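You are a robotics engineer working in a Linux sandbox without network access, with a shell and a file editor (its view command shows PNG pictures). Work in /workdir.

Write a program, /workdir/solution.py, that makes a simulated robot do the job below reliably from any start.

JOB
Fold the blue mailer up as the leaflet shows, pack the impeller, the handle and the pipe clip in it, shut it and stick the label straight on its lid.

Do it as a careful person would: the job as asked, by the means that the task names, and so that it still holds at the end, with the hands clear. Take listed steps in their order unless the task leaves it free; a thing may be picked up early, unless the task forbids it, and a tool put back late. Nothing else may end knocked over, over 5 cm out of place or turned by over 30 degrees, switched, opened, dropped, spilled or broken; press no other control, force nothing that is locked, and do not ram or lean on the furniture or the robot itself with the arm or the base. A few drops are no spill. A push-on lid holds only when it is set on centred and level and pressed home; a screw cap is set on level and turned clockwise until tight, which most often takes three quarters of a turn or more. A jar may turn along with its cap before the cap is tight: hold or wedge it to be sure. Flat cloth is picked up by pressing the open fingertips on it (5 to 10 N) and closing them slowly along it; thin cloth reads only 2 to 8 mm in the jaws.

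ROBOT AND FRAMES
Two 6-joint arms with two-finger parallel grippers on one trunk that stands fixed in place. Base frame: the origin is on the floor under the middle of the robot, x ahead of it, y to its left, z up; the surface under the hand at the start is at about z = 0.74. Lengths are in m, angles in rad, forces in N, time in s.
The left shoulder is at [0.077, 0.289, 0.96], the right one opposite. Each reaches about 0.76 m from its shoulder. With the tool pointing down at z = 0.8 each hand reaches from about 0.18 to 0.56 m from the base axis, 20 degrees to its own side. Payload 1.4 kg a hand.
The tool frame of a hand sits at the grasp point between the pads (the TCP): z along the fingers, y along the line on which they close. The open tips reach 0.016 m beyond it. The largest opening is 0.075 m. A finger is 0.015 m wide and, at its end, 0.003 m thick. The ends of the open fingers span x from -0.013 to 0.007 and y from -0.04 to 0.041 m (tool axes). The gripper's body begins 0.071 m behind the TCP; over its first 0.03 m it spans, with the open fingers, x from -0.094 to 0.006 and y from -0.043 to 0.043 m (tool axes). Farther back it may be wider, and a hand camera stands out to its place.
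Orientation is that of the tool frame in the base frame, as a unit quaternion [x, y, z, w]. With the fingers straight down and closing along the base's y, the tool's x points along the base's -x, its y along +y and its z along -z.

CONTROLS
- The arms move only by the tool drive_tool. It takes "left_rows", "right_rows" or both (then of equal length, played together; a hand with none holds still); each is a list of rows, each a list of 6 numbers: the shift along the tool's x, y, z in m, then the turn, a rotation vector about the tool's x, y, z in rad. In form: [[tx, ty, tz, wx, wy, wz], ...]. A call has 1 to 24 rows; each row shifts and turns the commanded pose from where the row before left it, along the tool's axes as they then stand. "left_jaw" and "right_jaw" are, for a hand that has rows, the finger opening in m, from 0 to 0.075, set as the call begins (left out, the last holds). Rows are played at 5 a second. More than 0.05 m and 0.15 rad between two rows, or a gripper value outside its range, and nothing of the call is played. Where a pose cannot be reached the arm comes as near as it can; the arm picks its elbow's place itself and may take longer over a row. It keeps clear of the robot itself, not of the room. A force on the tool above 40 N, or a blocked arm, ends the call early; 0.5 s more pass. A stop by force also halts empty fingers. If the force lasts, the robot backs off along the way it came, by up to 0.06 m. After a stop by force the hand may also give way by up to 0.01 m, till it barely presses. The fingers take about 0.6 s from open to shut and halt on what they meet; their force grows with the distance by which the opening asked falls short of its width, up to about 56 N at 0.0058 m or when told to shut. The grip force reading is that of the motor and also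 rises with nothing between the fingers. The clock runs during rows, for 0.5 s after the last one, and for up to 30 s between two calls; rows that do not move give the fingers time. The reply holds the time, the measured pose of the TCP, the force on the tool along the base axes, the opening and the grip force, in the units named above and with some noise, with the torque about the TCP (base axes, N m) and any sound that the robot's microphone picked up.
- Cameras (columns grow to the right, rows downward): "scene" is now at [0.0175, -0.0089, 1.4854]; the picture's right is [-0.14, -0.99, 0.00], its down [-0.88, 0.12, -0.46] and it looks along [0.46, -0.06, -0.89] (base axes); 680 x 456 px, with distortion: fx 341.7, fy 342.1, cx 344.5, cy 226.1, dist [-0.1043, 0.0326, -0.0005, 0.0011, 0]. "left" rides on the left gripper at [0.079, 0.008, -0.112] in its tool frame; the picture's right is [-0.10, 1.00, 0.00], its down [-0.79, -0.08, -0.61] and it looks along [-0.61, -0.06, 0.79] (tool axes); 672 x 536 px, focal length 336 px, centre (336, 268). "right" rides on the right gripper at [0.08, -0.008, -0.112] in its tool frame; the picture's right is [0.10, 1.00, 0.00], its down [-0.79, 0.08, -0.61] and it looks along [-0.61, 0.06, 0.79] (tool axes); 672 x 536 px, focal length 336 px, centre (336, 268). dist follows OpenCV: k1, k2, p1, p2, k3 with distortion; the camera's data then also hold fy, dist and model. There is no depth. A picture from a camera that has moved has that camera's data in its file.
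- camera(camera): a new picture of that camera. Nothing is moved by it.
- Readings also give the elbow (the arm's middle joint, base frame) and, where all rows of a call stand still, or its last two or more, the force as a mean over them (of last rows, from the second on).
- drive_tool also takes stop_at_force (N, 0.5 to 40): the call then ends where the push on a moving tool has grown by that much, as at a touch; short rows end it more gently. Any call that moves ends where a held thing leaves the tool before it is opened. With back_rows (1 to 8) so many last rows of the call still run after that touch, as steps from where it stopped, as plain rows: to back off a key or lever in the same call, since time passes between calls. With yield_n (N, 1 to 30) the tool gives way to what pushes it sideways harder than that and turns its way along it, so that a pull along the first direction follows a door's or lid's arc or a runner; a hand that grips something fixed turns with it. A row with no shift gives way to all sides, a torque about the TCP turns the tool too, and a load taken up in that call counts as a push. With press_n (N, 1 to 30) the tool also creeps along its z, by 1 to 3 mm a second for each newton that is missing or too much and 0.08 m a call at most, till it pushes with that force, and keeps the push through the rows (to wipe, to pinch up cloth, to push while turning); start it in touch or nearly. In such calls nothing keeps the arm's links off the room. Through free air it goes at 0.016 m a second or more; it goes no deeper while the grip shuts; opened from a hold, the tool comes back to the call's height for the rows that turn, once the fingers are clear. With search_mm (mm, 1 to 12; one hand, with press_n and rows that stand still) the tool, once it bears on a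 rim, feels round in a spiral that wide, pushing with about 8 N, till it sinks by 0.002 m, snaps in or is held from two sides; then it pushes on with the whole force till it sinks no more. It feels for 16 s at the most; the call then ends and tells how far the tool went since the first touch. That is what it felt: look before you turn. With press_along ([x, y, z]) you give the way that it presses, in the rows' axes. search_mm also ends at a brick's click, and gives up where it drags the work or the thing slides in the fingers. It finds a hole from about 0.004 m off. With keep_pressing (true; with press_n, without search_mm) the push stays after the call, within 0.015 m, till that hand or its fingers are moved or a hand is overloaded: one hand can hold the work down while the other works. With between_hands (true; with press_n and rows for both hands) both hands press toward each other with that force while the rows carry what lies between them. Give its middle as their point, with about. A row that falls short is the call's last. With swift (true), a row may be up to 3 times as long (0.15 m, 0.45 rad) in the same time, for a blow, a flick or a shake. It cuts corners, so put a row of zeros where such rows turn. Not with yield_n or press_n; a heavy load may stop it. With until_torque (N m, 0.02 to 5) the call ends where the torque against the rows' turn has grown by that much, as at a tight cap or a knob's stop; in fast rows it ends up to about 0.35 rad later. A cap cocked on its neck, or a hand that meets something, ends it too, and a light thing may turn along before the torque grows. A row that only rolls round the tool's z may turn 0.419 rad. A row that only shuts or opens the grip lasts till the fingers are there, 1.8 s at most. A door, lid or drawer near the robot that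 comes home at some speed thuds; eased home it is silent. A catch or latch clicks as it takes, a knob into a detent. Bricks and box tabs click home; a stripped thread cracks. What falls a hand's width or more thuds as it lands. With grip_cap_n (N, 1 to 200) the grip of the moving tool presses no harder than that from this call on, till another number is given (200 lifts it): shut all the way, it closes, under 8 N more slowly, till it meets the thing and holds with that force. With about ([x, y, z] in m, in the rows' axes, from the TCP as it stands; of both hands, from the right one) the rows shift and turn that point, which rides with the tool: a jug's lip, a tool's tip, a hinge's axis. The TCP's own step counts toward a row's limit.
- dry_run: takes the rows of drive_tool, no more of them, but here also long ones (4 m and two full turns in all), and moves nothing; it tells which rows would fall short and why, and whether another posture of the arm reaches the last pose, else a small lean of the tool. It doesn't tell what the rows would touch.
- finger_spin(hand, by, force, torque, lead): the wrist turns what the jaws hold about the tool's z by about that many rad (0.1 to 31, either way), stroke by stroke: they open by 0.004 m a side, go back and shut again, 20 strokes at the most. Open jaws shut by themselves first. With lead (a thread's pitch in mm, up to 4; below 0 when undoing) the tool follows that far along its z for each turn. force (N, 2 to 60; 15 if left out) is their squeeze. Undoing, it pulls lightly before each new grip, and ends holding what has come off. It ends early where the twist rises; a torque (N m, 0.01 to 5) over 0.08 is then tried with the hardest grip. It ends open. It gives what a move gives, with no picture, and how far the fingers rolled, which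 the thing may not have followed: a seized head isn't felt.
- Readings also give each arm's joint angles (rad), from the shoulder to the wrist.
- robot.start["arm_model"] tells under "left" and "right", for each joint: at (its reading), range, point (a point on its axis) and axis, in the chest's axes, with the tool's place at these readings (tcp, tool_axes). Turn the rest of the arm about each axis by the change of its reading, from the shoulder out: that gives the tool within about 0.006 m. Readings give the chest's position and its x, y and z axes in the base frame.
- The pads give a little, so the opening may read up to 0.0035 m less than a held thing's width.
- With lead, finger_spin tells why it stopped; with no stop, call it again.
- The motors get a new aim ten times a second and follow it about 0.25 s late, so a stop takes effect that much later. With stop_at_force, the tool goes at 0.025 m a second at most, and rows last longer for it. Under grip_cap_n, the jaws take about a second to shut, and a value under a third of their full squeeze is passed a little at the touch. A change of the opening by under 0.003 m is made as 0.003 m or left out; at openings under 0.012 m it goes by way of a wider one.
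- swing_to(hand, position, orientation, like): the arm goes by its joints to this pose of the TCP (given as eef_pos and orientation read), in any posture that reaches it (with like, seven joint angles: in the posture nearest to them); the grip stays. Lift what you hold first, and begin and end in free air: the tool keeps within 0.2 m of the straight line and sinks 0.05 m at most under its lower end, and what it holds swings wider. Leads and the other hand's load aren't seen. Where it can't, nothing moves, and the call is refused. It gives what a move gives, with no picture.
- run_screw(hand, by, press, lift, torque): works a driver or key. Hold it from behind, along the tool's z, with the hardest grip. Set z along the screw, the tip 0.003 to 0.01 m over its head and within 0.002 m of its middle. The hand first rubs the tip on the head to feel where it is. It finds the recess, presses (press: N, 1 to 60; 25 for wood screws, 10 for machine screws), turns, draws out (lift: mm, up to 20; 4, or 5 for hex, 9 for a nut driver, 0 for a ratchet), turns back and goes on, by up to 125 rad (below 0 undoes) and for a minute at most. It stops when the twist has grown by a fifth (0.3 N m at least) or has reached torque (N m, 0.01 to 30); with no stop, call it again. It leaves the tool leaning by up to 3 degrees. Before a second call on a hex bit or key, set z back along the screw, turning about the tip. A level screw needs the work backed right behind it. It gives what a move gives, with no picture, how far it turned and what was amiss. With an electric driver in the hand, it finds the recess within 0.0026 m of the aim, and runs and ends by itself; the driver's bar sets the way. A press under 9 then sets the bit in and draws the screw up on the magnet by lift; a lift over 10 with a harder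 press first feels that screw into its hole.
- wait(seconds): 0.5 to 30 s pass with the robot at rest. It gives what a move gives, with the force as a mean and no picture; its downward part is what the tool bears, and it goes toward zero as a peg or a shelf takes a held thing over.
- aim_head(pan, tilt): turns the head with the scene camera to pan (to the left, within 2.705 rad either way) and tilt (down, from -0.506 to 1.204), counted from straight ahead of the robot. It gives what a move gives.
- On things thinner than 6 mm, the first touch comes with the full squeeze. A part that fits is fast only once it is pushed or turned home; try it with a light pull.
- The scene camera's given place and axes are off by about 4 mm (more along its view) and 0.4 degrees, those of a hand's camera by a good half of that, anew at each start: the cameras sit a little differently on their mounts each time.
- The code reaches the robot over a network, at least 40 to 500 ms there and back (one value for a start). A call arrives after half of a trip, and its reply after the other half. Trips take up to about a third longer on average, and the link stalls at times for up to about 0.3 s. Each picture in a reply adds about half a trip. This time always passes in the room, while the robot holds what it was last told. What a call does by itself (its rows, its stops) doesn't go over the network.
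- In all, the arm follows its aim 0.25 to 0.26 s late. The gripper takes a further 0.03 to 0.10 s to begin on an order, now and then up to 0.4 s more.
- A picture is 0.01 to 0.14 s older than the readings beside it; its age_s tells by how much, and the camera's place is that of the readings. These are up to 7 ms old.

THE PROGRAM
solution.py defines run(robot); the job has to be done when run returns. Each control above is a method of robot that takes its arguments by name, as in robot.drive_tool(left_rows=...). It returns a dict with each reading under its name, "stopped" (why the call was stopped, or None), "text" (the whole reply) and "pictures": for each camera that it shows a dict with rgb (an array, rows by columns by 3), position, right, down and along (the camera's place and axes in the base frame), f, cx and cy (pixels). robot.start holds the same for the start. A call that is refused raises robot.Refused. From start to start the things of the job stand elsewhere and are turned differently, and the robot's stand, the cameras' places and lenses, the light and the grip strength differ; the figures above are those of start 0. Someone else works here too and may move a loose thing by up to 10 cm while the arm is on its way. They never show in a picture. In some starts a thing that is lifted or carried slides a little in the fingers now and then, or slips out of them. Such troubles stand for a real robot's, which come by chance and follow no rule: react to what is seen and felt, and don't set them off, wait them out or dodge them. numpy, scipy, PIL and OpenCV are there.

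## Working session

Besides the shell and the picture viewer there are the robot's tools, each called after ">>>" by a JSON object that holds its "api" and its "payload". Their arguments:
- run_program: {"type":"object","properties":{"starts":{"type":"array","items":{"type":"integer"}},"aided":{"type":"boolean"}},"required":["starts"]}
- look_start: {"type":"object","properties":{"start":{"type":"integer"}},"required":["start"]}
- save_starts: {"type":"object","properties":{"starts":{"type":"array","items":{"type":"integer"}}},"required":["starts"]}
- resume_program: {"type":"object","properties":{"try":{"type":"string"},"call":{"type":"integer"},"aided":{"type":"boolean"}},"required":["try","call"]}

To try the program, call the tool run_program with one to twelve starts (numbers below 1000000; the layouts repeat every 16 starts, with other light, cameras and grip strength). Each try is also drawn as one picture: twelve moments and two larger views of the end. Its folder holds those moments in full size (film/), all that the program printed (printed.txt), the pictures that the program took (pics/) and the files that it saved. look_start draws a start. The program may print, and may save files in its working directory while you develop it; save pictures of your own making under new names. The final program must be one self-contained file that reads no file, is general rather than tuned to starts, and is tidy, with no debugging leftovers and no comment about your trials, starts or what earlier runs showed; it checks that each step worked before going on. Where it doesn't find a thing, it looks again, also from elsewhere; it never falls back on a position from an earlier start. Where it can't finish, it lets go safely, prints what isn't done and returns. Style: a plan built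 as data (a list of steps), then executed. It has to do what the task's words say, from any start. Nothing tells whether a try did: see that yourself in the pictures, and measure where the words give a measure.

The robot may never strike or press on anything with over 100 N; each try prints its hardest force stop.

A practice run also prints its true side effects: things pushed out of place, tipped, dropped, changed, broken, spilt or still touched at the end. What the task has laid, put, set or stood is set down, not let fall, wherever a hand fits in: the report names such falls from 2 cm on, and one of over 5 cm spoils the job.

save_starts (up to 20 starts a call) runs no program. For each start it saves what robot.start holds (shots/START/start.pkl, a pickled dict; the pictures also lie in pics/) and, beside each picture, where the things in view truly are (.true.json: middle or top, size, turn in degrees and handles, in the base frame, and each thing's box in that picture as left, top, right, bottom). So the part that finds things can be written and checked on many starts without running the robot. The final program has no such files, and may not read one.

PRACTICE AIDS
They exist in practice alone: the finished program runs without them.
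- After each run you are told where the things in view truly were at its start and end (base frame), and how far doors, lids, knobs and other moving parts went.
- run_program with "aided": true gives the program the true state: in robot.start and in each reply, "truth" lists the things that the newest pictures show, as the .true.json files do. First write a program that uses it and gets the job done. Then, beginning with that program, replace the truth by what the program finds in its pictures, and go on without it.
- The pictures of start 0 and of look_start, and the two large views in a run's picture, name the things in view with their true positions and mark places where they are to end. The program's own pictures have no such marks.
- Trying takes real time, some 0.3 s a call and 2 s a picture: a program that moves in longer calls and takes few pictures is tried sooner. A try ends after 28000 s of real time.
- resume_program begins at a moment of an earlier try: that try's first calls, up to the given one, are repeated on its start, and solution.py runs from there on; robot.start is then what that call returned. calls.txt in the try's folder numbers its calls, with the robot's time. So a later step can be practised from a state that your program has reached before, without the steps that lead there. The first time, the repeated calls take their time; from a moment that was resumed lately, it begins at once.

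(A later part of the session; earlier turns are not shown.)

```bash
cd /workdir/src; cat d_xfind.py z_dev.py mock.py mk.py sh.py
```

```text
# ---------------------------------------------------------------- searching

class Chart:
    """A picture redrawn on a level plane. Rows run along x, columns along y."""

    def __init__(self, view, height, centre, reach, cell):
        self.view, self.height, self.cell = view, height, cell
        self.corner = np.subtract(centre[:2], reach)
        x, y = np.meshgrid(*[low + np.arange(2 * r / cell) * cell for low, r in
                             zip(self.corner, np.broadcast_to(reach, 2))], indexing="ij")
        self.places = np.dstack([x, y])
        points = np.c_[x.ravel(), y.ravel(), np.full(x.size, height)]
        self.pixels = view.project(points).reshape(*x.shape, 2).astype(np.float32)
        ahead = view.depth(points) > 0.6 * np.linalg.norm(points - view.eye, axis=1)
        self.seen = ahead.reshape(x.shape) & ~view.covered(self.pixels)

    def draw(self, image):
        return cv2.remap(image.astype(np.float32), self.pixels, None, cv2.INTER_LINEAR) * self.seen

    def stamp(self, shapes, radius):
        """Outlines (in metres about the middle), each with its value, as a small square map."""
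        n = int(radius / self.cell)
        fine = np.zeros((3 * (2 * n + 1),) * 2, np.float32)
        for outline, value in shapes:
            cv2.fillPoly(fine, [np.round(3 * (outline[:, 1::-1] / self.cell + n) + 1).astype(np.int32)], value)
        return cv2.GaussianBlur(cv2.resize(fine, (2 * n + 1,) * 2, interpolation=cv2.INTER_AREA), (0, 0), 0.6)

    def match(self, image, stamps):
        """The best fit of any of the stamps, which are given by their yaw: score (1 at best), x, y, yaw."""
        def spread(values, kernel):
            return cv2.filter2D(values.astype(np.float32), -1, kernel, borderType=cv2.BORDER_CONSTANT)

        evidence, best = self.draw(image), (-1, 0, 0, 0)
        for yaw, (stamp, window) in stamps.items():
            own = spread(0.25 + 0.75 * self.seen, stamp ** 2)
            scores = 2 * spread(evidence, stamp) / (spread(evidence ** 2, window) + np.maximum(own, 0.6 * (stamp ** 2).sum()))
            k = np.unravel_index(scores.argmax(), scores.shape)
            best = max(best, (scores[k], *self.places[k], yaw))
        return best


def ring(radius, start, end, centre=0.0):
    return [(radius * cos(a), centre + radius * sin(a)) for a in np.linspace(start, end, 24)]


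def oblong(x0, x1, y):
    return [(x0, -y), (x1, -y), (x1, y), (x0, y)]


def coloured(low, high, view):
    """Where the picture has a strong colour with a hue between these degrees."""
    hue, saturation, value = cv2.split(cv2.cvtColor(view.rgb / 255, cv2.COLOR_RGB2HSV))
    inside = np.minimum(hue - low, high - hue) / 4
    return np.clip(inside, 0, 1) * np.clip((saturation - 0.3) / 0.2, 0, 1) * (value > 0.1)


def lighter(view, size):
    """How much lighter than its surroundings each pixel is, as a ratio's logarithm."""
    grey = view.rgb.mean(2)
    small = cv2.resize(grey, None, fx=0.25, fy=0.25, interpolation=cv2.INTER_AREA)
    around = cv2.medianBlur(np.clip(small, 0, 255).astype(np.uint8), size)
    return np.log((grey + 8) / (cv2.resize(around, grey.shape[::-1]) + 8.0))


def white(view):
    colourless = view.rgb.min(2) > 0.72 * view.rgb.max(2)
    return np.clip((lighter(view, 35 if view.name in HANDS else 11) - 0.04) / 0.16, 0, 1) * colourless


def printed(view):
    """1 where the picture shows white paper with print on it, -1 where it is much darker than such paper nearby."""
    def square(mm):
        return np.ones((int(mm * (1.6 if view.name in HANDS else 0.42)) | 1,) * 2, np.uint8)

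    grey = view.rgb.min(2)
    paper = cv2.morphologyEx(grey, cv2.MORPH_CLOSE, square(20))
    ink = np.clip((1 - grey / (paper + 1) - 0.08) / 0.1, 0, 1) * (paper > 0.85 * cv2.dilate(paper, square(60)))
    near = cv2.dilate(cv2.blur(ink.astype(np.float32), square(24).shape), square(50)) > 0.25
    share = paper / (cv2.dilate(paper * near, square(120)) + 1)
    return np.where(share > 0.72, near * np.clip((share - 0.72) / 0.15, 0, 1), np.clip((share - 0.72) / 0.15, -1, 0))


class Thing:
    """Something with a known outline (mm) at a known height, and where it was last seen."""

    def __init__(self, name, test, height, shapes, yaws=range(0, 360, 6), margin=7):
        self.name, self.test, self.height, self.yaws, self.margin = name, test, height, yaws, margin
        self.shapes = [(np.c_[outline, np.zeros(len(outline))] * MM, value) for outline, value in shapes]
        self.radius = max(np.linalg.norm(outline, axis=1).max() for outline, _ in self.shapes)
        self.pose = None

    def search(self, view, centre, reach, least=0.72):
        """Look for it within reach of the centre. Returns whether it is there."""
        def stamps(yaws):
            made = {}
            for yaw in yaws:
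                stamp = chart.stamp([(outline @ about("z", yaw).T, value) for outline, value in self.shapes],
                                    self.radius + (self.margin + 3) * MM)
                edge = np.ones((2 * int(self.margin * MM / chart.cell) + 1,) * 2, np.uint8)
                made[yaw] = stamp, cv2.dilate((np.abs(stamp) > 0.1).astype(np.float32), edge)
            return made

        evidence = self.test(view)
        chart = Chart(view, self.height, centre, np.add(reach, self.radius), 2.5 * MM)
        _, x, y, yaw = chart.match(evidence, stamps(self.yaws))
        chart = Chart(view, self.height, (x, y), self.radius + 0.02, MM)
        self.score, x, y, yaw = chart.match(evidence, stamps(yaw + np.arange(-6, 7, 1.5)))
        if self.score > least:
            self.pose = pose((x, y, self.height), about("z", yaw))
        return self.score > least


def make_parts():
    bar = [(47.5, -15), (47.5, 4), (36.5, 15), (-36.5, 15), (-47.5, 4), (-47.5, -15),
           (-36.5, -15), (-36.5, -1), (-31, 4), (31, 4), (36.5, -1), (36.5, -15)]
    plate = [(-27, -20), (27, -20), (27, -12), (-27, -12)]
    clasp = ring(20.5, 118, 422, 2.5) + ring(15, 422, 118, 2.5)
    return {part.name: part for part in (
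        Thing("handle", partial(coloured, 38, 68), TABLE + 9 * MM, [(bar, 1)]),
        Thing("impeller", partial(coloured, 4, 36), TABLE + 7 * MM, [(ring(26.5, 0, 360), 1)], yaws=[0]),
        Thing("pipe clip", white, TABLE + 15 * MM, [(plate, 1), (clasp, 1)]))}


LABEL_LONG, LABEL_WIDE, OVERHANG = 91, 100, 23
LABEL = oblong(0, LABEL_LONG, LABEL_WIDE / 2)
FEEDER_TOP = TABLE + 75 * MM


def make_label():
    """The label on its feeder. Its origin is the middle of the edge that stands out."""
    shapes = [(oblong(-16, OVERHANG + 100, 68), -1), (LABEL, 1)]
    return Thing("label", printed, FEEDER_TOP, shapes, range(-54, 55, 6), margin=0)


def fit_sheet(view, place, outline, sigma):
    """Fit the outline (mm) of a white sheet to a picture, from a guess of its pose with this doubt (mm, degrees).

    Returns the pose, and the share of the edge in view that matches."""
    sheet = Panel("", None, None, None, outline)
    rim, out, grey = sheet.rim[:, :3], sheet.rim[:, 3:], view.rgb.min(2)
    cov = np.diag(np.square(np.multiply(sigma, [MM] * 3 + [DEG] * 3)))
    change, steps = np.zeros(6), np.arange(-40, 40.1, 0.5)

    def drawn(x, points):
        return view.project(carry(place @ pose(x[:3], turn(x[3:])), points))

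    for k in range(10):
        pixels = drawn(change, rim)
        along = drawn(change, rim + np.cross(out, UP) * MM) - pixels
        normals = along[:, ::-1] * (1, -1) / np.linalg.norm(along, axis=1)[:, None]
        normals *= np.sign(((drawn(change, rim + out * MM) - pixels) * normals).sum(1))[:, None]
        jac = np.array([((drawn(change + 1e-4 * unit, rim) - pixels) * normals).sum(1) * 1e4 for unit in np.eye(6)]).T
        spread = np.hypot(1, np.sqrt(((jac @ cov) * jac).sum(1)) * 0.55 ** k)
        line = pixels[:, None] + normals[:, None] * steps[None, :, None]
        shade, covered = view.sample(grey, line), view.covered(line)
        paper = np.percentile(view.sample(grey, drawn(change, rim - out * 12 * MM)), 80)
        inside = np.min([np.roll(shade, n, 1) for n in (3, 6, 9)], 0)
        outside = np.max([np.roll(shade, -n, 1) for n in (3, 6, 9)], 0)
        slope = np.roll(shade, 1, 1) - np.roll(shade, -1, 1)
        good = (inside > 0.72 * paper) & (outside < 0.9 * inside) & (np.abs(steps) < np.minimum(35, 3 * spread)[:, None])
        good &= ~np.roll(covered, 4, 1) & ~np.roll(covered, -4, 1)
        miss, ok = steps[np.where(good, slope, -1).argmax(1)], good.any(1)
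        step = np.zeros(6)
        for _ in range(4):
            weight = ok / spread / (1 + ((miss - jac @ step) / spread) ** 2) ** 2
            step = np.linalg.solve(np.linalg.inv(cov) + jac.T @ (weight[:, None] * jac),
                                   jac.T @ (weight * miss) - np.linalg.solve(cov, change))
        change += step
    shown = ~view.covered(pixels)
    return place @ pose(change[:3], turn(change[3:])), (ok & (np.abs(miss) < 1.6)).sum() / max(shown.sum(), len(rim) / 2)
# ---- dev harness
import pickle, traceback, zlib, base64, time
import builtins
LOG=open('log.txt','w')
def print(*a):
    builtins.print(*a,file=LOG,flush=True)
    if MOCK or str(a[0]).startswith(('EXC','END')): builtins.print(*a)
MOCK=False
np.set_printoptions(precision=1, suppress=True, linewidth=200)
TN={'front wall':'front','back wall':'back','lid':'lid','tuck flap':'tuck'}
for _s in HANDS: TN.update({f'{_s} outer wall':f'{_s} outer',f'{_s} wall top':f'{_s} top',f'{_s} inner wall':f'{_s} inner',f'{_s} front ear':f'{_s} front ear',f'{_s} back ear':f'{_s} back ear',f'{_s} lid wing':f'{_s} wing'})
def short(n): return ''.join(w[0] for w in n.split()) if ' ' in n else n
class DevRig(Rig):
    seed=False; clicks=0
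    def __init__(s,robot):
        super().__init__(robot); s.truth={}; s.n=0; s.t=0; s.fresh={}; s.note(robot.start)
    def note(s,r):
        s.t=r.get('t',s.t)
        if r.get('truth'): s.fresh={}
        for t in r.get('truth',[]):
            s.truth[t['name']]=t
            if t['name'][12:] in TN and 'now' in t: s.fresh[TN[t['name'][12:]]]=t['now']
        T={t['name']:t for t in r.get('truth',[])}
        if T and 'blue mailer' not in T and 'blue mailer lid' in T and abs(T['blue mailer lid'].get('now',0)-90)<5 and 'blue mailer front wall' in T:
            c,f=(np.array(T['blue mailer '+n]['centre']) for n in('lid','front wall')); s.truth['blue mailer']=dict(centre=c,yaw=round(np.arctan2(*(c-f)[1::-1])/DEG)-90,tilt=0)
        x=[l for l in r['text'].split('\n') if l and not l.startswith(('left_','right_','chest','head','t:','taken')) and 'joints allow' not in l]
        if x or r['stopped']: print('  !!',s.n,str(x)[:170])
    def call(s,control,**a):
        r=super().call(control,**a); s.n+=1; s.note(r)
        if control=='camera': s.pic=r['pictures'][a['camera']]
        return r
    def state(rig): return dict(arms={h:rig.arms[h].__dict__ for h in HANDS},mailer={n:v for n,v in rig.mailer.__dict__.items() if n!='arms'},things={t.name:t.pose for t in (*rig.parts.values(),rig.label)},pinch=getattr(rig,'pinch',None) and rig.pinch.__dict__,rig={n:v for n,v in rig.__dict__.items() if n not in('robot','pic','arms','mailer','parts','label','pinch')})
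    def reseed(s,pos=False):
        m=s.truth['blue mailer']; k=s.mailer
        d=np.r_[m['centre'][:2],(m['yaw']+90)*DEG]-k.x[:3]
        if pos or np.abs(d[:2]).max()>0.012 or abs(d[2])>3*DEG: k.x[:3]+=d; k.shaken(4,1.5)
        for n,a in s.fresh.items(): k.expect(n,a,1.5)
    def picture(s,c):
        if s.seed: s.reseed()
        v=super().picture(c); s.view=None
        pickle.dump((c,s.pic,s.state(),s.fresh),open(f'look{s.n:03d}.pkl','wb'))
        return v
    def look(s,c):
        n=s.n+1
        try: super().look(c)
        finally:
            j,a,k,m=s.odd
            if j>0.012 or a<0.85 or k<0.6*m: print(f'  look{n} {c} {k}/{m} jump {j*1e3:.0f} agree {a:.2f}')
    def measure(s,name,likely,*a):
        r=super().measure(name,likely,*a); s.show(f"  measure {name} likely {likely:.0f} -> {'None' if r is None else '%.1f+-%.1f'%(r,s.mailer.doubt(name))} true {s.fresh.get(name,'?')}"); return r
    def show(s,tag,*hs):
        o=f'{tag} #{s.n} '
        for h in hs: o+=f"{h[0]}:{s.where(h)} F{np.round(s.arms[h].force@s.mailer.frame[:3,:3]).astype(int)} j{s.arms[h].jaw*1000:.1f}/{getattr(s.arms[h],'squeeze',0):.0f} "
        m=s.truth.get('blue mailer')
        b=m and (round(m['centre'][0]*500),round(m['centre'][1]*500),m['yaw'],m['tilt'],*np.round(s.mailer.x[:2]*300))
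        if m and b!=s.__dict__.get('lastbox'): s.lastbox=b; o+=f"box({m['centre'][0]*1000:.0f},{m['centre'][1]*1000:.0f},{m['yaw']+90:.0f}{',t%d'%m['tilt'] if m['tilt'] else ''}) "+f"e({s.mailer.x[0]*1e3-m['centre'][0]*1e3:.0f},{s.mailer.x[1]*1e3-m['centre'][1]*1e3:.0f},{s.mailer.x[2]/DEG-m['yaw']-90:.0f}) "
        said=s.__dict__.setdefault('said',{}); new={n:a for n,a in sorted(s.fresh.items()) if abs(a-said.get(n,0))>1.5}; said.update(new)
        o+=' '.join(f'{short(n)}={a:.0f}' for n,a in new.items())
        print(o)
def restore(st,robot=None):
    rig=DevRig.__new__(DevRig); rig.robot=robot
    rig.arms={h:Arm.__new__(Arm) for h in HANDS}; rig.mailer=Tracker.__new__(Tracker)
    for h in HANDS: rig.arms[h].__dict__.update(st['arms'][h]); rig.arms[h].limits[2,0]=STRAIGHT_ELBOW
    rig.taken_from=rig.pinch=None; rig.mailer.holder=None; rig.mailer.__dict__.update(st['mailer'],arms=rig.arms); rig.parts,rig.label=make_parts(),make_label(); rig.__dict__.update(st['rig'])
    for t in (*rig.parts.values(),rig.label): t.pose=st.get('things',{}).get(t.name)
    if st.get('pinch'): rig.pinch=Pinch.__new__(Pinch); rig.pinch.__dict__.update(st['pinch'])
    rig.mailer.seen_at={h:v if type(v) is tuple else (v,rig.arms[h].load) for h,v in rig.mailer.seen_at.items()}; return rig
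class Stop(BaseException): pass
def stop(rig): raise Stop
def run(robot):
    global recover
    k0=0
    if RESUME:
        k0,st=pickle.loads(zlib.decompress(base64.b64decode(RESUME))); rig=restore(st,robot); k0=k0 if STEP is None else STEP
    else: rig=DevRig(robot)
    if type(robot).__name__=='Mock': robot.attach(rig)
    skip=[k0]; rig.stage=k0
    def wrap(k,f):
        def step(rig,*a):
            if k<skip[0]: return
            skip[0]=0; rig.stage=k; rig.step=f.__name__
            print('==',k,f.__name__,*[x for x in a if len(str(x))<12],f'@{rig.n} t={rig.t:.0f}',*[f'{h[0]}-res {(m.sent-m.q-m.load)*1e3}' for h,m in rig.arms.items() if np.abs(m.sent-m.q-m.load).max()>0.042])
            pickle.dump((k,rig.state()),open(f'ck{rig.n}.pkl','wb'))
            try: f(rig,*a)
            except Trouble as e:
                print('EXC',k,f'@{rig.n}',str(e)[:110],[f.name for f in traceback.extract_tb(e.__traceback__)][1:4]); raise
        return step
    count=iter(range(999)); plan=[(aim,[(wrap(next(count),f),*a) for f,*a in steps]) for aim,steps in DEV]
    try: carry_out(rig,plan)
    except Stop: pass
    except Exception as e: print('EXC',repr(e),[(f.name,f.lineno) for f in traceback.extract_tb(e.__traceback__)][1:])
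    print('END',rig.stage,rig.n)
def upto(name,nth=0,extra=()):
    "PLAN cut before the nth step of that name"
    out=[]
    for aim,steps in PLAN:
        for i,(f,*a) in enumerate(steps):
            if f.__name__==name:
                if nth==0: return out+[(aim,steps[:i]+list(extra)+[(stop,)])]
                nth-=1
        out.append((aim,steps))
def _lab(s):
    t=s.truth['label']; m=s.truth['blue mailer']; p=carry(inverse(pose((*m['centre'][:2],TABLE),about('z',m['yaw']+90))),np.array(t['centre']))*1e3
    return f"L{p.round()} yaw{t['yaw']-m['yaw']:.0f} t{t['tilt']} z{t.get('foot_top_z')} f{s.truth.get('label feeder',{}).get('centre')}"
DevRig.lab=_lab
def _part(s,p):
    p=s.parts[p] if type(p) is str else p; s.last=p.name
    t=s.truth[p.name]; c=np.array(t['centre']); m=s.truth['blue mailer']; b=carry(inverse(pose((*m['centre'][:2],TABLE),about('z',m['yaw']+90))),c)*1e3
    return f"T{(b if abs(b[1])<100 else c*1e3).round()} y{t['yaw']:.0f} t{t['tilt']} "+(f"e{(p.pose[:2,3]-c[:2])*1e3}" if p.pose is not None else '')
DevRig.part=_part
"kinematic stand-in for the robot: catches exceptions, unreachable poses and keep-clear hits. usage: mock.py start"
import sys,os,pickle,json,glob,io,contextlib
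sys.path[:0]=['/workdir','/workdir/dev']; os.chdir('/workdir/dev'); import geo
os.makedirs('/tmp/mock',exist_ok=True); os.chdir('/tmp/mock')
import solution as S, numpy as np
S.MOCK=True
import g2; os.chdir('/tmp/mock')
S.fit_sheet=lambda v,p,o,s:(p,1.0)
def _reloc(t,*a):
    if t.x[:2].any(): return 1
    m=M0.rig.truth['blue mailer']; t.x[:3]=*m['centre'][:2],((m['yaw']+270)%360-180)*S.DEG; return 1
S.Tracker.relocate=_reloc; S.Tracker.agreement=lambda t,v:1
S.Tracker.update=lambda t,v:(np.arange(200),np.ones(200,bool))
def _search(t,v,c,r,least=0):
    if t.pose is None: T=M0.rig.truth[t.name]; lab=t.name=='label'; t.pose=S.pose(T['centre'],S.about('z',T['yaw']+90*lab))@S.pose((-0.0455*lab,0,0))
    t.score=1; M0.was[t.name]=S.on_table(t); return True
S.Thing.search=_search
_sd=S.set_down
def set_down(rig,end):
    part=rig.parts[rig.last]; part.pose=end@S.inverse(M0.at)@M0.was[part.name]; _sd(rig,end)
S.set_down=set_down
S.Tracker.surprise=lambda t,v:(-1,0,0)
S.Tracker.find=lambda t,v,n,lo,hi:(t.expect(n,t.angle(n),0.5),99)[1]
class Mock:
    class Refused(Exception): pass
    def __init__(s,n):
        s.start=pickle.load(open(f'/workdir/shots/{n}/start.pkl','rb')); t={}
        for f in glob.glob(f'/workdir/shots/{n}/pics/*.true.json'):
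            j=json.load(open(f)); t.update({x['name']:x for x in(j if isinstance(j,list) else j['things'])})
        s.start['truth']=list(t.values()); s.said=set()
        s.X={h:S.inverse(S.Arm(h,s.start).chain(S.Arm(h,s.start).q)[0])@S.View(h,s.start['pictures'][h]).told for h in S.HANDS}
    def attach(s,rig):
        s.rig=rig; rig.seed=False; s.q={h:a.q for h,a in rig.arms.items()}; s.jaw={h:a.jaw for h,a in rig.arms.items()}
        cm=S.Arm.commands
        def commands(arm,path,forces,*x):
            q=arm.wanted; out=cm(arm,path,forces,*x); o=rig.arms[S.OTHER[arm.hand]]; B=geo.full(o.hand,o.goal,o.wanted,o.jaw)
            for M,qc in list(zip(path,out))[::2]+[(path[-1],out[-1])]:
                C=geo.full(arm.hand,arm.chain(qc)[0]@S.TIP,qc,arm.jaw); Bc=geo.full(o.hand,o.chain(o.sent)[0]@S.TIP,o.sent,o.jaw)
                q=arm.solve(M,q); M0=M; M=arm.chain(q+arm.offset)[0]@S.TIP; bent=np.linalg.norm(S.turn_of(M0[:3,:3].T@M[:3,:3]))/S.DEG; A=geo.full(arm.hand,M,q,arm.jaw); l=geo.hand(arm.hand,arm.jaw)[1]; n=len(l)
                fr=rig.mailer.poses; hc=g2.handclear(arm.hand,M,s.jaw[arm.hand] if s.nj is None else s.nj,fr); hc.pop('plate'); hc.pop('table'); hc.update({'L'+k:d.min() for k,d in g2.pd(fr,A[n:]).items()})
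                for k,v,lim in(*[(k,v,0.003) for k,v in hc.items()],('cplate',geo.plate(C[:n,:3]).min(),0.010),('clink',(geo.plate(C[n:,:3])-C[n:,3]).min(),0.018),('carm',geo.armarm(C[::2],Bc[::2]),0.015),('plate',geo.plate(A[:n,:3]).min(),0.008),('arm',geo.armarm(A[::2],B[::2]),0.015),('feeder',(S.to_feeder(rig,A[:,:3])-A[:,3]).min() if rig.label.pose is not None and rig.step!='take_label' else 1,0.012),('table',A[:n][l>1,2].min()-0.74,0.008),('bent',-bent/1000,-0.001)):
                    if v<lim: s.warn(rig,arm.hand,k,v,M)
            return out
        S.Arm.commands=commands; mv=S.Rig.move
        def move(r,h,*a,**k):
            s.nj=k['jaw']/1000 if k.get('jaw') is not None else None; return mv(r,h,*a,**k)
        S.Rig.move=move
    nj=None; W={}; was={}
    def warn(s,rig,h,k,v,M):
        key=(rig.stage,h,k); p=S.carry(S.inverse(rig.mailer.frame),M[:3,3])*1e3; w=s.W.setdefault(key,[9,None,rig.n,rig.n]); w[3]=rig.n
        if v<w[0]: w[:2]=v,p
    def reply(s):
        r=dict(stopped=None,text='',t=0)
        for h,a in s.rig.arms.items():
            q=np.zeros(7); q[S.JOINTS]=s.q[h]; r.update({h+'_joint angles':q,h+'_eef_pos':a.chain(s.q[h])[0][:3,3],h+'_force':[0,0,0],h+'_gripper_width':0.009 if abs(s.jaw[h]-0.007)<1e-6 else max(s.jaw[h],0.002),h+'_grasp_force':33})
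        return r
    def drive_tool(s,**k):
        for h in S.HANDS:
            if h+'_rows' in k:
                R=np.array(k[h+'_rows']); assert len(R)<=24 and np.linalg.norm(R[:,:3],axis=1).max()<0.05 and np.linalg.norm(R[:,3:],axis=1).max()<0.15
                s.q[h]=s.rig.arms[h].wanted; s.jaw[h]=k.get(h+'_jaw',s.jaw[h])
        if k.get('grip_cap_n')==22:
            s.at=s.rig.arms['left'].goal; s.jaw['left']=S.HANDLING[s.rig.last].width/1e3
        r=s.reply()
        if abs(k.get('left_jaw',0)-0.013)<1e-9 or abs(k.get('right_jaw',0)-0.013)<1e-9: r['text']='heard: click, click'
        return r
    def swing_to(s,**k): return s.reply()
    def wait(s,seconds): return s.reply()
    def aim_head(s,pan,tilt): return s.reply()
    def camera(s,camera):
        p=dict(s.start['pictures'][camera]); p['rgb']=p['rgb']*0+120
        if camera in S.HANDS:
            M=s.rig.arms[camera].chain(s.q[camera])[0]@s.X[camera]; p.update(position=M[:3,3],right=M[:3,0],down=M[:3,1],along=M[:3,2])
        return dict(stopped=None,text='',pictures={camera:p})
o=io.StringIO()
M0=Mock(int(sys.argv[1]))
with contextlib.redirect_stdout(o): S.run(M0)
for l in o.getvalue().split('\n'):
    if l.startswith(('EXC','stroke')) or len(sys.argv)>2: print(l)
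    elif l.startswith('=='):
        k=int(l.split()[1]); w=[f"{h[0]}:{n} {v[0]*1e3:.0f}@{v[2]}-{v[3]}({v[1][0]:.0f},{v[1][1]:.0f},{v[1][2]:.0f})" for (st,h,n),v in Mock.W.items() if st==k and(len(sys.argv)<2 or os.environ.get('ALL') or n in('cplate','clink','carm','plate','arm','bent','table','feeder'))]
        if w or os.environ.get('V'): print(l.split(' t=')[0][:50],*w)
#!/usr/bin/env python3
"mk.py exp.py [run stage]: build a dev solution, optionally resuming at a stage of an earlier run"
import sys,glob,zlib,base64,pickle,os,py_compile
os.chdir('/workdir/src'); s=''.join(open(f).read() for f in sorted(glob.glob('[a-y]_*.py')))+open('z_dev.py').read()+open('x/com.py').read()+open(sys.argv[1]).read()
r='None'
if len(sys.argv)>2:
    n,_,st=sys.argv[2].partition(':'); d=glob.glob(f'../runs/{int(n):03d}_start{st or "*"}')[0]; b=open(f'{d}/ck{sys.argv[3]}.pkl','rb').read(); r=repr(base64.b64encode(zlib.compress(b)))
    print('resume',os.path.basename(d),pickle.loads(b)[1]['rig']['n'])
open('../solution.py','w').write(s+f'\nRESUME={r}\nSTEP={sys.argv[4] if len(sys.argv)>4 else None}\n'); py_compile.compile('../solution.py',doraise=True)
#!/usr/bin/env python3
"sh.py run[:start] cols scale n...: montage of looks with the model's outline as it was before (red) and after (green) a refit"
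import sys,glob,pickle,cv2,numpy as np
sys.path.insert(0,'/workdir'); import solution as S
r,_,st=sys.argv[1].partition(':')
d=glob.glob(f'/workdir/runs/{int(r):03d}_start{st or "*"}')[0]; cols=int(sys.argv[2]); sc=float(sys.argv[3]); ims=[]
for n in sys.argv[4:]:
    plain=n.endswith('p'); n=int(n.rstrip('p')); c,pic,st,fresh=pickle.load(open(f'{d}/look{n:03d}.pkl','rb')); k=S.restore(st).mailer
    v=S.View(c,pic); k.prepare(v); im=cv2.resize(np.asarray(pic['rgb'])[:,:,::-1],None,fx=sc,fy=sc,interpolation=cv2.INTER_AREA if sc<1 else cv2.INTER_CUBIC)
    if not plain:
        for p in k.outline(v)[2]: cv2.circle(im,tuple(map(int,(p+0.5)*sc)),0,(0,0,255),-1)
        k.update(v)
        for p in k.outline(v)[2]: cv2.circle(im,tuple(map(int,(p+0.5)*sc)),1,(0,255,0),-1)
    if c!='scene': im=im[::-1,::-1].copy()
    cv2.putText(im,f'{n} {c}',(3,14),0,0.5,(0,255,255),1); ims.append(im)
H=max(i.shape[0] for i in ims);W=max(i.shape[1] for i in ims)
g=np.zeros((H*((len(ims)+cols-1)//cols),W*cols,3),np.uint8)
for k,i in enumerate(ims): g[k//cols*H:k//cols*H+i.shape[0],k%cols*W:k%cols*W+i.shape[1]]=i
cv2.imwrite('/tmp/m.png',g)
```

```bash
cd /workdir/runs; sed -n '/== 37/,$p' 093_start13/log.txt | cut -c1-200 | head -120
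```

```text
== 37 grip_wall left @539 t=1204
wall gripped #546 l:[-22.3  80.9  51.3] F[-2  1  0] j9.0/34 box(418,53,-3) e(-4,8,1) back=89
== 38 fold_tuck right @548 t=1218
  look551 right 44/73 jump 6 agree 0.84
level #556 r:[ 32.  -46.3 184.1] F[-4 -2  3] j2.1/58 box(420,53,-2,t2) e(-5,7,1) lid=-3 tuck=94
  measure tuck likely 52 -> 53.1+-0.8 true ? #563 box(419,54,-3) e(-3,4,1) lid=-1
== 39 fold_wing right @563 t=1256
  arc 105 now 98 b-13 shift[-25.   20.3  -8.5] #576 r:[ 30.7 -77.7 136.6] F[ 5 -8  4] j0.0/44 box(412,52,-7) e(0,4,3) lid=18 rw=28
  measure right wing likely 53 -> 18.8+-2.0 true 12.1 #582 box(412,53,-6) e(-3,4,1) back=91 lid=7 rw=12 tuck=43
  arc 168 now 167 b1 shift[2.6 1.6 1.7] #599 r:[ 34.  -37.5 126.7] F[-4 -2  1] j0.0/44 box(416,54,-4) e(-5,4,-0) lid=3 rw=152
  measure right wing likely 97 -> 90.4+-1.6 true 91.4 #604 box(416,54,-4) e(-4,3,1) back=89 lid=5 rw=91
== 40 let_wall_go left @604 t=1359
== 41 grip_wall right @607 t=1368
wall gripped #614 r:[-22.8 -84.8  49.5] F[-2 -3  1] j9.2/19 box(416,56,-4) e(-3,3,1) 
== 42 fold_wing left @616 t=1384
  arc 161 now 161 b1 shift[-2.2 -0.9 -4.6] #631 l:[ 33.4  39.4 128.3] F[-5  1  3] j0.0/44 box(419,53,-4) e(-4,5,1) lw=156 lid=2
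  measure left wing likely 93 -> 93.6+-1.8 true 93.0 #636 box(419,53,-4) e(-3,4,0) lw=93 lid=5
== 43 let_wall_go right @636 t=1433
== 44 park right @639 t=1442
== 45 shut_lid left @640 t=1446
roof 6 70 56 [ 2.8 -0.8  6.5] #647 l:[ 30.8   1.1 180.3] F[-7  4  0] j56.2/0 box(418,53,-5) e(-5,5,1) lid=10 tuck=74
roof 14 85 56 [ 2.3 -1.2  2.2] #649 l:[ 18.5   0.6 178.9] F[ 7 -2  4] j56.0/0 back=91 lid=15 tuck=70
roof 22 98 47 [ 4.2 -2.  -1.8] #651 l:[  0.2   1.1 158.9] F[ 4 -1  3] j47.1/0 lid=23 tuck=86
roof 30 110 49 [10.5 -3.6  0.8] #653 l:[-11.6   2.  129.5] F[0 0 6] j47.2/1 box(422,51,-5) e(-9,7,1) lid=35 tuck=102
roof 40 118 47 [ 8.6 -2.3 -1.9] #655 l:[ -3.3  -2.  123.4] F[ 3 -2  3] j47.2/0 box(434,48,-5) e(-21,10,1) lid=41
roof 50 120 47 [ 5.9 -0.2 -4.8] #657 l:[ -7.7  -3.1 110.7] F[ 2 -1  4] j47.2/1 box(439,47,-5) e(-26,11,1) lid=51
roof 58 119 47 [ 5.6  0.9 -3. ] #659 l:[-16.7  -1.8  94.1] F[ 2 -2  0] j46.5/2 box(445,46,-5) e(-32,12,1) lid=66 tuck=85
roof 66 116 44 [ 5.6  1.6 -1.3] #661 l:[-23.3  -1.1  86.6] F[ 2 -3  1] j43.3/0 lid=72 tuck=73
down 71 [ 1.9 -0.2  2.4] #663 l:[-21.9   3.4  84.1] F[-3  1  3] j43.4/0 box(447,47,-5) e(-34,11,1) lid=76 tuck=59
down 77 [-0.8 -2.4  3.7] #665 l:[-33.1   4.   82.7] F[-3  2  1] j57.5/0 box(440,48,-4) e(-27,10,0) 
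down 84 [-2.8 -1.8  0.2] #667 l:[-39.4  -0.9  82.1] F[ 4 -1  0] j65.7/0 box(436,47,-4) e(-23,11,0) 
down 91 [-4.  -1.3 -0.3] #669 l:[-41.6  -0.7  68.8] F[0 1 7] j65.5/0 front=90 lid=86 tuck=51
down 94 [-5.1 -0.9 -2.1] #671 l:[-41.7  -0.6  67.4] F[ 1 -3  9] j65.4/0 tuck=47
  measure lid likely 86 -> 24.3+-1.8 true 54.3 #674 lid=54 tuck=50
== 46 step_back @674 t=1499
  look679 scene 136/353 jump 6 agree 0.83
back #680 box(435,47,-4) e(-3,5,0) 
== 47 shove 0.42 0.0 30 (25, 6) @680 t=1510
stroke left 0 [84. 72. 50.] [ 0.  -2.6 -9.7] to [379.   44.3] 19 #680 
  look683 left 74/164 jump 4 agree 0.99
  end [6.2 0.7 6.8] #687 box(388,42,14) e(44,10,-18) lid=52
shoved #691 box(387,42,14) e(-2,5,1) 
stroke left 0 [-84. -72.  50.] [  0.   0. -10.] to [417.9  61. ] 30 #691 
  end [-1.5  2.6 -0. ] #697 box(418,63,25) e(-33,-15,-10) tuck=59
shoved #702 box(417,68,23) e(10,13,1) 
stroke left 0 [-42. 116.  50.] [  0.   0. -10.] to [444.1  48.2] 30 #702 
  end [-1.   1.   4.9] #708 box(433,31,30) e(-5,50,-6) 
shoved #712 box(433,31,30) e(7,13,1) 
== 48 find_label @712 t=1602
== 49 take_label @713 t=1602
pinch 9.0 corner 1 rise 30 30 z [10.  0.  0.] x [ 0. 10. -0.] #713 
  label 1.00 [ 1.7  0.7 -1.2] [-0.8 -0.4 -1. ] #715 
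  label 0.94 [-3.9 -0.5  2.8] [-0.   0.4 -0.6] #718 
peel [ 0.7 -1.6  3.9] L[-128. -431.   89.] yaw-23 t4 z[0.814, 0.844] f[0.573, -0.4, 0.777] #725 r:[-157.  -383.9   94.5] F[-3  3  1] j0.0/55 
peel [ 0.8 -0.2  0.6] L[-129. -433.   96.] yaw-23 t29 z[0.814, 0.858] f[0.573, -0.4, 0.777] #727 r:[-158.6 -388.   109.4] F[-1  2 -4] j0.0/55 
peel [ 1.5 -0.4 -2. ] L[-135. -439.  106.] yaw-24 t34 z[0.815, 0.878] f[0.573, -0.4, 0.777] #729 r:[-160.7 -394.6  130.2] F[ 1 -3 -2] j0.0/55 
peel [-0.3 -1.4 -7.3] L[-147. -441.  133.] yaw-29 t44 z[0.838, 0.909] f[0.573, -0.4, 0.777] #731 r:[-164. -397.  158.] F[ 0  0 -3] j0.0/54 
== 50 lay_label @731 t=1640
  miss 0.95 [ 9.5 -0.4 -5.6] -0.4 [ 1.  34.4 -0.1] L[ 28. -18.  92.] yaw-2 t35 z[0.805, 0.859] f[0.573, -0.4, 0.777] #737 lid=62
  miss 0.97 [ 2.7 -2.1 -1. ] -0.0 [ 0.6 30.3  0.1] L[ 19. -20.  93.] yaw-2 t31 z[0.809, 0.857] f[0.573, -0.4, 0.777] #741 
  miss 0.96 [ 1.   1.  -0.6] 0.0 [ 0.3 28.9  0.1] L[ 17. -17.  93.] yaw-2 t29 z[0.81, 0.856] f[0.573, -0.4, 0.777] #745 lid=64
  miss 0.90 [ 2.5  0.2 -0.4] -0.3 [-0.  17.8 -0.3] L[ 16. -17.  87.] yaw0 t18 z[0.81, 0.844] f[0.573, -0.4, 0.777] #748 box(434,31,30) e(6,13,1) lid=71
hold #754 l:[26.   6.9 69.7] F[-2 -1 16] j0.0/45 box(432,29,30) e(8,15,1) lid=84
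out L[ 13. -17.  74.] yaw0 t3 z[0.811, 0.818] f[0.573, -0.4, 0.777] #757 r:[-81.5  24.1 105.1] F[ 3  0 -3] j12.0/0 l:[25.2  7.1 68.9] F[-1  0 16] j0.0/45 lid=86 tuck=53
== 51 press_label @764 t=1704
  miss 0.43 [-2.2 -2.   7.5] -0.0 [-2.5  1.8 -0.1] L[ 22. -16.  96.] yaw0 t35 z[0.809, 0.863] f[0.573, -0.4, 0.777] #766 lid=54
dab #772 l:[32.1 -0.4 72.1] F[ 0  3 14] j37.8/0 lid=86
dab #776 l:[ 31.3 -11.8  54.1] F[1 2 5] j38.0/0 box(405,17,23) e(35,28,8) lid=48
dab #780 l:[ 27.1 -30.3  51. ] F[0 0 6] j38.0/0 box(402,16,23) e(38,29,8) 
dab #784 l:[-2.5 10.3 53.3] F[2 0 6] j38.0/0 box(370,6,22) e(70,39,9) 
dab #788 l:[-6.5 -7.6 51.2] F[ 1 -1  6] j38.0/0 box(367,6,22) e(73,39,9) 
dab #792 l:[ -7.  -22.7  49.3] F[0 0 4] j38.0/0 
dab #796 l:[-35.1  13.2  50. ] F[1 2 5] j38.0/0 box(338,-3,18) e(102,48,13) 
dab #800 l:[-36.9  -3.2  47.7] F[0 0 5] j38.0/0 box(337,-3,18) e(103,48,13) 
dab #804 l:[-38.2 -16.9  41.8] F[ 1 -1  4] j38.0/0 box(337,-2,18) e(103,47,13) lid=53
  miss 0.06 [-14.6   1.6   0.5] -0.7 [-0.4  0.2 -0.7] L[ 22. -17.  97.] yaw0 t36 z[0.809, 0.864] f[0.573, -0.4, 0.777] #807 
The mailer is folded, packed, shut and labelled.
END 51 809
```

```bash
cd /workdir/runs; ls -d 07* 08* 09* | tr '\n' ' '; cut -c1-190 078_start11/printed.txt | head -90; ls /workdir/dev
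```

```text
070_start11 071_start11 072_start11 073_start11 074_start11 075_start11 076_start11 077_start11 078_start11 079_start12 080_start12 081_start12 082_start12 083_start12 084_start12 085_start12 086_start11 087_start11 088_start11 089_start11 090_start11 091_start0 091_start1 091_start15 091_start9 092_start0 093_start0 093_start1 093_start11 093_start13 093_start15 093_start2 093_start7 093_start9 == 29 fix @362 t=748.1 l-res [ -4.9  61.8 -54.5 128.1 -31.2  12.8]
[-0.9 -0.5 -1.   0.5  0.4 -2.1]
[ -2.6  10.4 -14.2   6.6  10.2  -5.2] [-1.  1. -1.  1.  1. -1.]
[-1.4 -1.  -0.2 -0.2 -0.2 -1.9]
[  2.4  16.2 -25.9  12.5   1.9  -5.7] [-1.  1. -1.  1.  1. -1.]
scene #367 box(420,64,-2) e(-0,4,0) front=89 lfe=90 li=89 lo=90 lt=90 lw=9
== 30 grip_wall left @367 t=756.6
wall gripped #374 l:[-25.4  86.7  48.5] F[-2 -1  3] j8.9/33 box(420,64,-2) e(-0,4,0) back=89 front=89 lfe=90 li=90 lo=90 lt=90 lw=9 ri=85 rt=94
  look376 left 88/131 d [ 1.7 -0.6  1.3]
== 31 fold_tuck right @376 t=771.7
  look379 right 45/55 d [-1.9  2.6  4.2]
level #384 r:[ 33.1 -47.2 182.1] F[0 1 5] j2.0/54 box(420,64,-2) e(1,4,1) front=89 lbe=90 lfe=90 li=90 lo=90 lt=90 lw=9 lid=-4 tuck=90
open #386 r:[ 25.5 -47.9 161.3] F[-1  0  6] j40.3/2 box(420,64,-2) e(0,4,1) front=89 lbe=90 lfe=90 li=90 lo=90 lt=90 lid=2 rt=94 tuck=84
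  arc 111 now 98 b-1 shift[ -9.2  -0.  -25. ] #394 r:[ 24.9 -49.2 158.2] F[0 0 2] j40.6/3 box(420,64,-2) e(1,4,1) front=89 lbe=90 lfe=90 li=90 lo=90 lt=90 lid=2 rt=94 tuck=90
  measure tuck likely 53 -> 50.3+-1.0 true ? #400 box(420,64,-2) e(-0,4,1) back=90 front=89 lbe=90 lfe=90 li=90 lo=90 lt=90 lw=9 rt=94
== 32 fold_wing right @400 t=825.5
  arc 153 now 155 b1 shift[-1.7  3.   2.5] #415 r:[ 32.  -42.1 127.6] F[-4 -4  3] j0.0/40 box(420,67,-2) e(0,3,1) front=90 lbe=90 lfe=90 li=90 lo=90 lt=90 lid=-4 ri=85 rt=94 rw=146 tuck=53
  measure right wing likely 89 -> 85.6+-1.3 true 86.6 #420 box(421,67,-2) e(-1,3,0) back=89 front=90 lbe=90 lfe=90 li=90 lo=90 lt=90 lw=9 rw=87 tuck=53
  arc 163 now 163 b-1 shift[-1.4  0.9 -1.8] #433 r:[ 41.7 -40.6 131.1] F[-5 -1  1] j0.0/40 box(421,67,-2) e(-1,4,0) front=90 lbe=90 lfe=90 li=90 lo=90 lt=90 lid=-4 ri=85 rt=94 rw=157 tuck=53
  measure right wing likely 95 -> 93.5+-1.2 true 94.2 #438 box(421,67,-2) e(-1,4,0) back=89 front=90 lbe=90 lfe=90 li=90 lo=90 lt=90 lw=9 rw=94 tuck=53
== 33 let_wall_go left @438 t=919.8
== 34 grip_wall right @440 t=926.8
  look443 right 105/161 d [11.5 -3.8 -0.7]
wall gripped #447 r:[-23.2 -83.9  51.7] F[-1 -1  0] j9.2/18 box(404,70,2) e(6,-0,-1) back=89 front=89 li=90 lt=89 lw=9 rfe=90 ri=86 ro=90 rt=94 rw=94
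  look449 right 79/123 d [ 4.3 -1.6  2.1]
== 35 fold_wing left @449 t=942.3
  look452 left 97/128 d [ 9.3 -3.9  0.7]
  arc 154 now 155 b-0 shift[-0.8 -1.6 -0.3] #464 l:[ 36.5  42.6 128.1] F[-5  2  1] j0.0/42 box(406,65,0) e(-3,3,1) front=89 lt=89 lw=149 lid=-4 rbe=90 rfe=90 ri=86 ro=90 rt=94 rw=94 tuck=53
  measure left wing likely 90 -> 88.5+-1.4 true 88.7 #469 box(405,65,0) e(-2,3,0) back=89 front=89 lt=89 lw=89 rfe=90 ri=86 ro=90 rt=94 rw=94 tuck=53
== 36 let_wall_go right @469 t=990.7
== 37 away right @471 t=997.2
== 38 shut_lid left @472 t=999.9
roof 6 70 56 [ 1.6 -0.7  1. ] #479 l:[ 35.1   1.2 189.9] F[ 5 -3  2] j56.1/1 box(406,65,0) e(-1,3,1) back=90 front=89 li=90 lt=89 lw=89 lid=6 ri=86 ro=90 rt=93 rw=94 tuck=72
roof 14 85 56 [ 2.3 -1.4 -0.2] #481 l:[ 18.8   1.2 174.7] F[ 6 -3  4] j56.1/0 box(406,65,0) e(-1,3,1) back=91 front=89 li=90 lt=89 lw=89 lid=12 ri=86 ro=90 rt=93 rw=94 tuck=84
roof 22 98 47 [ 4.8 -2.1 -1.9] #483 l:[  0.9   1.2 156. ] F[ 4 -3  4] j47.2/0 box(406,65,0) e(-1,3,1) back=91 front=89 li=90 lt=89 lw=89 lid=22 ri=86 ro=90 rt=93 rw=94 tuck=96
roof 30 110 48 [ 9.1 -3.3 -2.3] #485 l:[ -6.5   2.1 135.6] F[-2  0  6] j47.2/1 box(406,65,0) e(-1,3,1) back=91 front=89 li=90 lt=89 lw=89 lid=31 ri=86 ro=90 rt=93 rw=94 tuck=107
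roof 40 118 47 [ 7.5 -4.5 -3.5] #487 l:[ -2.7   1.8 121.9] F[ 3 -2  3] j46.9/0 box(415,64,0) e(-10,4,1) back=91 front=89 li=90 lt=89 lw=89 lid=38 rfe=90 ri=86 rt=93 rw=94 tuck=115
roof 50 120 47 [ 4.4 -4.7 -5.6] #489 l:[ -6.3   0.3 110.4] F[ 2 -1  3] j46.9/1 box(419,64,0) e(-14,4,1) back=91 front=89 li=90 lt=89 lw=89 lid=47 rfe=90 ri=86 rt=93 rw=94 tuck=116
roof 58 119 46 [ 1.7 -4.8 -5.7] #491 l:[-12.    0.1  98.3] F[ 2 -2  3] j46.2/2 box(419,64,0) e(-14,4,1) back=91 front=89 lfe=90 li=90 lt=89 lw=89 lid=58 ri=86 rt=93 rw=94 tuck=115
  !! 492 ['stopped in row 2 (left hand): the held thing left the tool; the commanded pose is now the measured one']
roof 66 116 43 [-1.2 -4.  -3.9] #495 l:[-17.8  -1.3  87.7] F[ 3 -2  1] j42.9/4 box(417,62,0) e(-12,6,1) front=89 lfe=90 li=90 lt=89 lw=89 lid=67 rfe=90 ri=86 rt=93 rw=94 tuck=116
down 71 [-4.8 -2.6 -1.8] #497 l:[-21.   -2.4  87.8] F[-2  2  3] j42.9/4 box(418,60,1) e(-13,8,-0) back=91 front=90 li=90 lt=89 lw=89 lid=71 rfe=90 ri=86 rt=93 rw=94 tuck=104
down 77 [-3.5 -1.3  1.4] #499 l:[-38.8  -2.1  80.4] F[-2  3  1] j57.1/0 box(407,61,1) e(-2,7,-0) back=91 front=89 li=90 lt=89 lw=89 lid=80 rfe=90 ri=86 rt=93 rw=94 tuck=99
down 84 [-3.4  0.3  0.2] #501 l:[-42.5  -2.7  79.2] F[ 4 -3  2] j65.0/0 box(406,61,1) e(-1,7,-0) back=91 front=89 li=90 lt=89 lw=89 lid=80 rfe=90 ri=86 rt=93 rw=94 tuck=98
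down 91 [-3.3 -0.7  1.8] #503 l:[-43.3   1.6  66.2] F[0 1 3] j65.0/0 box(405,63,1) e(-0,5,-0) front=89 lfe=90 li=90 lt=89 lw=89 lid=91 rfe=90 ri=86 rt=93 rw=94 tuck=88
down 94 [-2.4 -0.5  1.3] #505 l:[-44.8  -0.3  66.1] F[0 1 6] j65.0/0 box(405,63,1) e(-0,5,-0) front=89 lfe=90 li=90 lt=89 lw=89 lid=91 rfe=90 ri=86 rt=93 rw=94 tuck=88
  measure lid likely 86 -> 82.3+-1.1 true 91.3 #508 box(405,63,1) e(-0,5,-0) back=91 front=89 li=90 lt=89 lw=89 lid=91 rfe=90 ri=86 rt=93 rw=94 tuck=88
== 39 away left @508 t=1053.1
== 40 lk @509 t=1058.2
scene #510 box(405,63,1) e(-0,6,0) back=91 front=89 li=90 lo=90 lt=89 lw=89 lid=91 rfe=90 rt=93 tuck=88
== 41 stop @510 t=1058.2
an4.py
base0.py
blank.py
build.sh
camu.py
dp.py
e1.py
e10.py
e11.py
e12.py
e2.py
e3.py
e4.py
e5.py
e6.py
e7.py
e8.py
e9.py
f_fold_tuckedge.py
f_fold_wing.py
fit0.py
flex.py
flex2.py
g2.py
geo.py
items.py
kin0.py
lab1.py
lab2.py
lab3.py
lay.py
lib1.py
main.py
mont.py
p1.py
p2.py
pk.py
pk2.py
pk3.py
src_091
t.py
t1.py
t2.py
top.py
tr.py
vis1.py
vis2.py
vis3.py
vis4.py
```

```bash
cd /workdir/runs; sed -n '/== 34/,$p' 093_start11/log.txt | cut -c1-220 | head -70; ls 093_start11 | tr '\n' ' ' | cut -c1-3000; sed -n 560,600p 093_start13/calls.txt | cut -c1-160
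```

```text
== 34 pack impeller @489 t=1058
  seen 0.95 [-12.   10.5] 0 T[336. 411. 748.] y147 t0 e[-1.5  4.5] #492 front=89
  gripped [-0.8  0.2  1.7] j51.5/20 T[336. 410. 748.] y147 t0  #498 
  over T[-17. -10.  94.] y118 t12  #502 l:[-21.1 -10.8  90.7] F[ 4 -2 -1] j51.2/21 
  down [0.2 0.6 2.6] j51.2/21 T[ -9. -30.  16.] y118 t12  #509 
  packed True 0.70 T[-10. -33.  11.] y117 t0 e[10.6  5. ] #512 box(415,59,-1) e(1,4,1) back=89
== 35 pack handle @513 t=1104
  seen 0.87 [-18.1  18.4] 0 T[547. 416. 748.] y100 t0 e[-9.2 13.3] #516 
  seen 0.89 [-0.6  1.4] 0 T[547. 416. 748.] y100 t0 e[-9.9 14.6] #519 
  gripped [-0.7 -0.5  3.2] j10.6/21 T[545. 415. 748.] y98 t0  #525 
  over T[-5.  5. 90.] y-91 t26  #530 l:[ 4.7  3.2 90.9] F[ 3 -2 -2] j10.6/21 
  down [ 1.  -0.7  3.6] j10.6/21 T[33.  1. 18.] y-92 t26  #537 
  packed True 0.81 T[31.  1. 11.] y-91 t0 e[ 2.7 -0.4] #540 
== 36 pack pipe clip @541 t=1160
  seen 0.96 [-10.7   6.8] 2 T[423. 427. 748.] y170 t0 e[-8.9 13.1] #545 
  gripped [ 0.1 -1.1  2. ] j38.9/20 T[422. 428. 748.] y169 t0  #551 
  over T[-17.  10.  94.] y90 t9  #556 l:[-19.8  12.   89.3] F[ 4 -1 -1] j38.9/21 
  down [-0.   1.8  2. ] j38.9/21 T[-11.  34.  15.] y89 t10  #563 
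  packed True 0.75 T[-11.  35.  11.] y89 t0 e[2.3 4.6] #566 box(417,59,-1) e(-0,3,0) 
== 37 grip_wall left @567 t=1212
wall gripped #574 l:[-25.9  86.1  48.4] F[ 3 -2  0] j8.9/33 box(416,59,-1) e(0,3,0) 
== 38 fold_tuck right @576 t=1226
level #584 r:[ 32.9 -45.3 186.7] F[-3  0  3] j2.3/54 box(418,59,1,t1) e(-1,3,-0) lid=-1 tuck=92
  measure tuck likely 52 -> 53.1+-1.2 true ? #591 box(416,60,0) e(1,0,0) li=99
== 39 fold_wing right @591 t=1263
  arc 111 now 105 b-13 shift[-25.   17.5  -5.8] #604 r:[ 30.8 -74.  135.5] F[ 1 -8  2] j0.0/41 box(406,62,-4) e(4,-0,2) lid=19 rw=26
  measure right wing likely 58 -> None true 11.7 #610 box(406,62,-4) e(1,2,1) back=91 rw=12 tuck=42
  arc 148 now 150 b-3 shift[-10.1   3.5  -5. ] #622 r:[ 24.6 -46.6 124.7] F[-4 -5  3] j0.0/41 box(413,69,1) e(-3,-0,-2) lid=2 rw=-0
  measure right wing likely 87 -> 3.1+-0.7 true 4.8 #627 back=89 lid=5 rw=5
  arc 93 now 80 b-12 shift[-20.4  10.5  -0.4] #639 r:[ 24.1 -86.6 129.7] F[ 6 -4  0] j0.0/41 box(409,67,-2) e(-1,-1,1) rw=49
  measure right wing likely 42 -> 27.3+-0.9 true 26.5 #644 box(408,66,-2) e(-1,1,0) back=91 rw=26
EXC 39 @644 the right wing springs back to 27 degrees ['fold_wing']
Trouble in folding the tuck flap and the right wing: the right wing springs back to 27 degrees.
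Trouble in folding the tuck flap and the right wing: the mailer isn't where it should be.
Trouble in folding the tuck flap and the right wing: the mailer isn't where it should be.
Trouble in folding the tuck flap and the right wing: the mailer isn't where it should be.
Not done: folding the tuck flap and the right wing; folding the left wing; shutting the lid; peeling the label; laying the label on the lid; pressing the label down.
END 39 662
calls.txt ck0.pkl ck131.pkl ck152.pkl ck192.pkl ck202.pkl ck206.pkl ck251.pkl ck27.pkl ck276.pkl ck286.pkl ck297.pkl ck318.pkl ck337.pkl ck349.pkl ck361.pkl ck377.pkl ck389.pkl ck391.pkl ck395.pkl ck401.pkl ck421.pkl ck441.pkl ck453.pkl ck46.pkl ck469.pkl ck475.pkl ck478.pkl ck481.pkl ck484.pkl ck489.pkl ck50.pkl ck513.pkl ck541.pkl ck567.pkl ck576.pkl ck591.pkl ck9.pkl ck90.pkl film film.png log.txt look004.pkl look005.pkl look006.pkl look007.pkl look008.pkl look009.pkl look012.pkl look027.pkl look030.pkl look046.pkl look050.pkl look052.pkl look060.pkl look062.pkl look070.pkl look072.pkl look080.pkl look082.pkl look090.pkl look093.pkl look101.pkl look113.pkl look116.pkl look128.pkl look140.pkl look152.pkl look155.pkl look168.pkl look189.pkl look195.pkl look202.pkl look206.pkl look208.pkl look217.pkl look220.pkl look229.pkl look231.pkl look239.pkl look242.pkl look251.pkl look256.pkl look276.pkl look279.pkl look285.pkl look286.pkl look289.pkl look297.pkl look300.pkl look318.pkl look321.pkl look337.pkl look341.pkl look349.pkl look352.pkl look394.pkl look395.pkl look398.pkl look401.pkl look404.pkl look421.pkl look424.pkl look441.pkl look444.pkl look481.pkl look489.pkl look492.pkl look502.pkl look512.pkl look516.pkl look519.pkl look530.pkl look540.pkl look545.pkl look556.pkl look566.pkl look570.pkl look576.pkl look579.pkl look590.pkl look591.pkl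 look594.pkl look609.pkl look610.pkl look614.pkl look627.pkl look631.pkl look644.pkl look654.pkl look657.pkl look660.pkl pics printed.txt solution.py 
560 1251.9 s drive_tool
561 1256.4 s drive_tool
562 1256.7 s camera
563 1257.6 s camera
564 1262.5 s drive_tool
565 1263.8 s drive_tool
566 1264.2 s camera
567 1267.6 s drive_tool
568 1268.9 s drive_tool
569 1270.9 s drive_tool
570 1273.2 s drive_tool
571 1275.4 s drive_tool
572 1277.7 s drive_tool
573 1280.0 s drive_tool
574 1282.2 s drive_tool
575 1284.5 s drive_tool
576 1286.8 s drive_tool
577 1293.6 s wait
578 1296.5 s drive_tool
579 1302.2 s drive_tool
580 1303.2 s drive_tool
581 1303.5 s camera
582 1304.8 s camera
583 1311.1 s drive_tool
584 1312.1 s drive_tool
585 1313.4 s drive_tool
586 1313.7 s camera
587 1317.2 s drive_tool
588 1318.5 s drive_tool
589 1320.5 s drive_tool
590 1322.7 s drive_tool
591 1324.9 s drive_tool
592 1327.0 s drive_tool
593 1329.0 s drive_tool
594 1331.1 s drive_tool
595 1333.1 s drive_tool
596 1335.3 s drive_tool
597 1337.4 s drive_tool
598 1339.4 s drive_tool
599 1341.5 s drive_tool
600 1348.3 s wait
```

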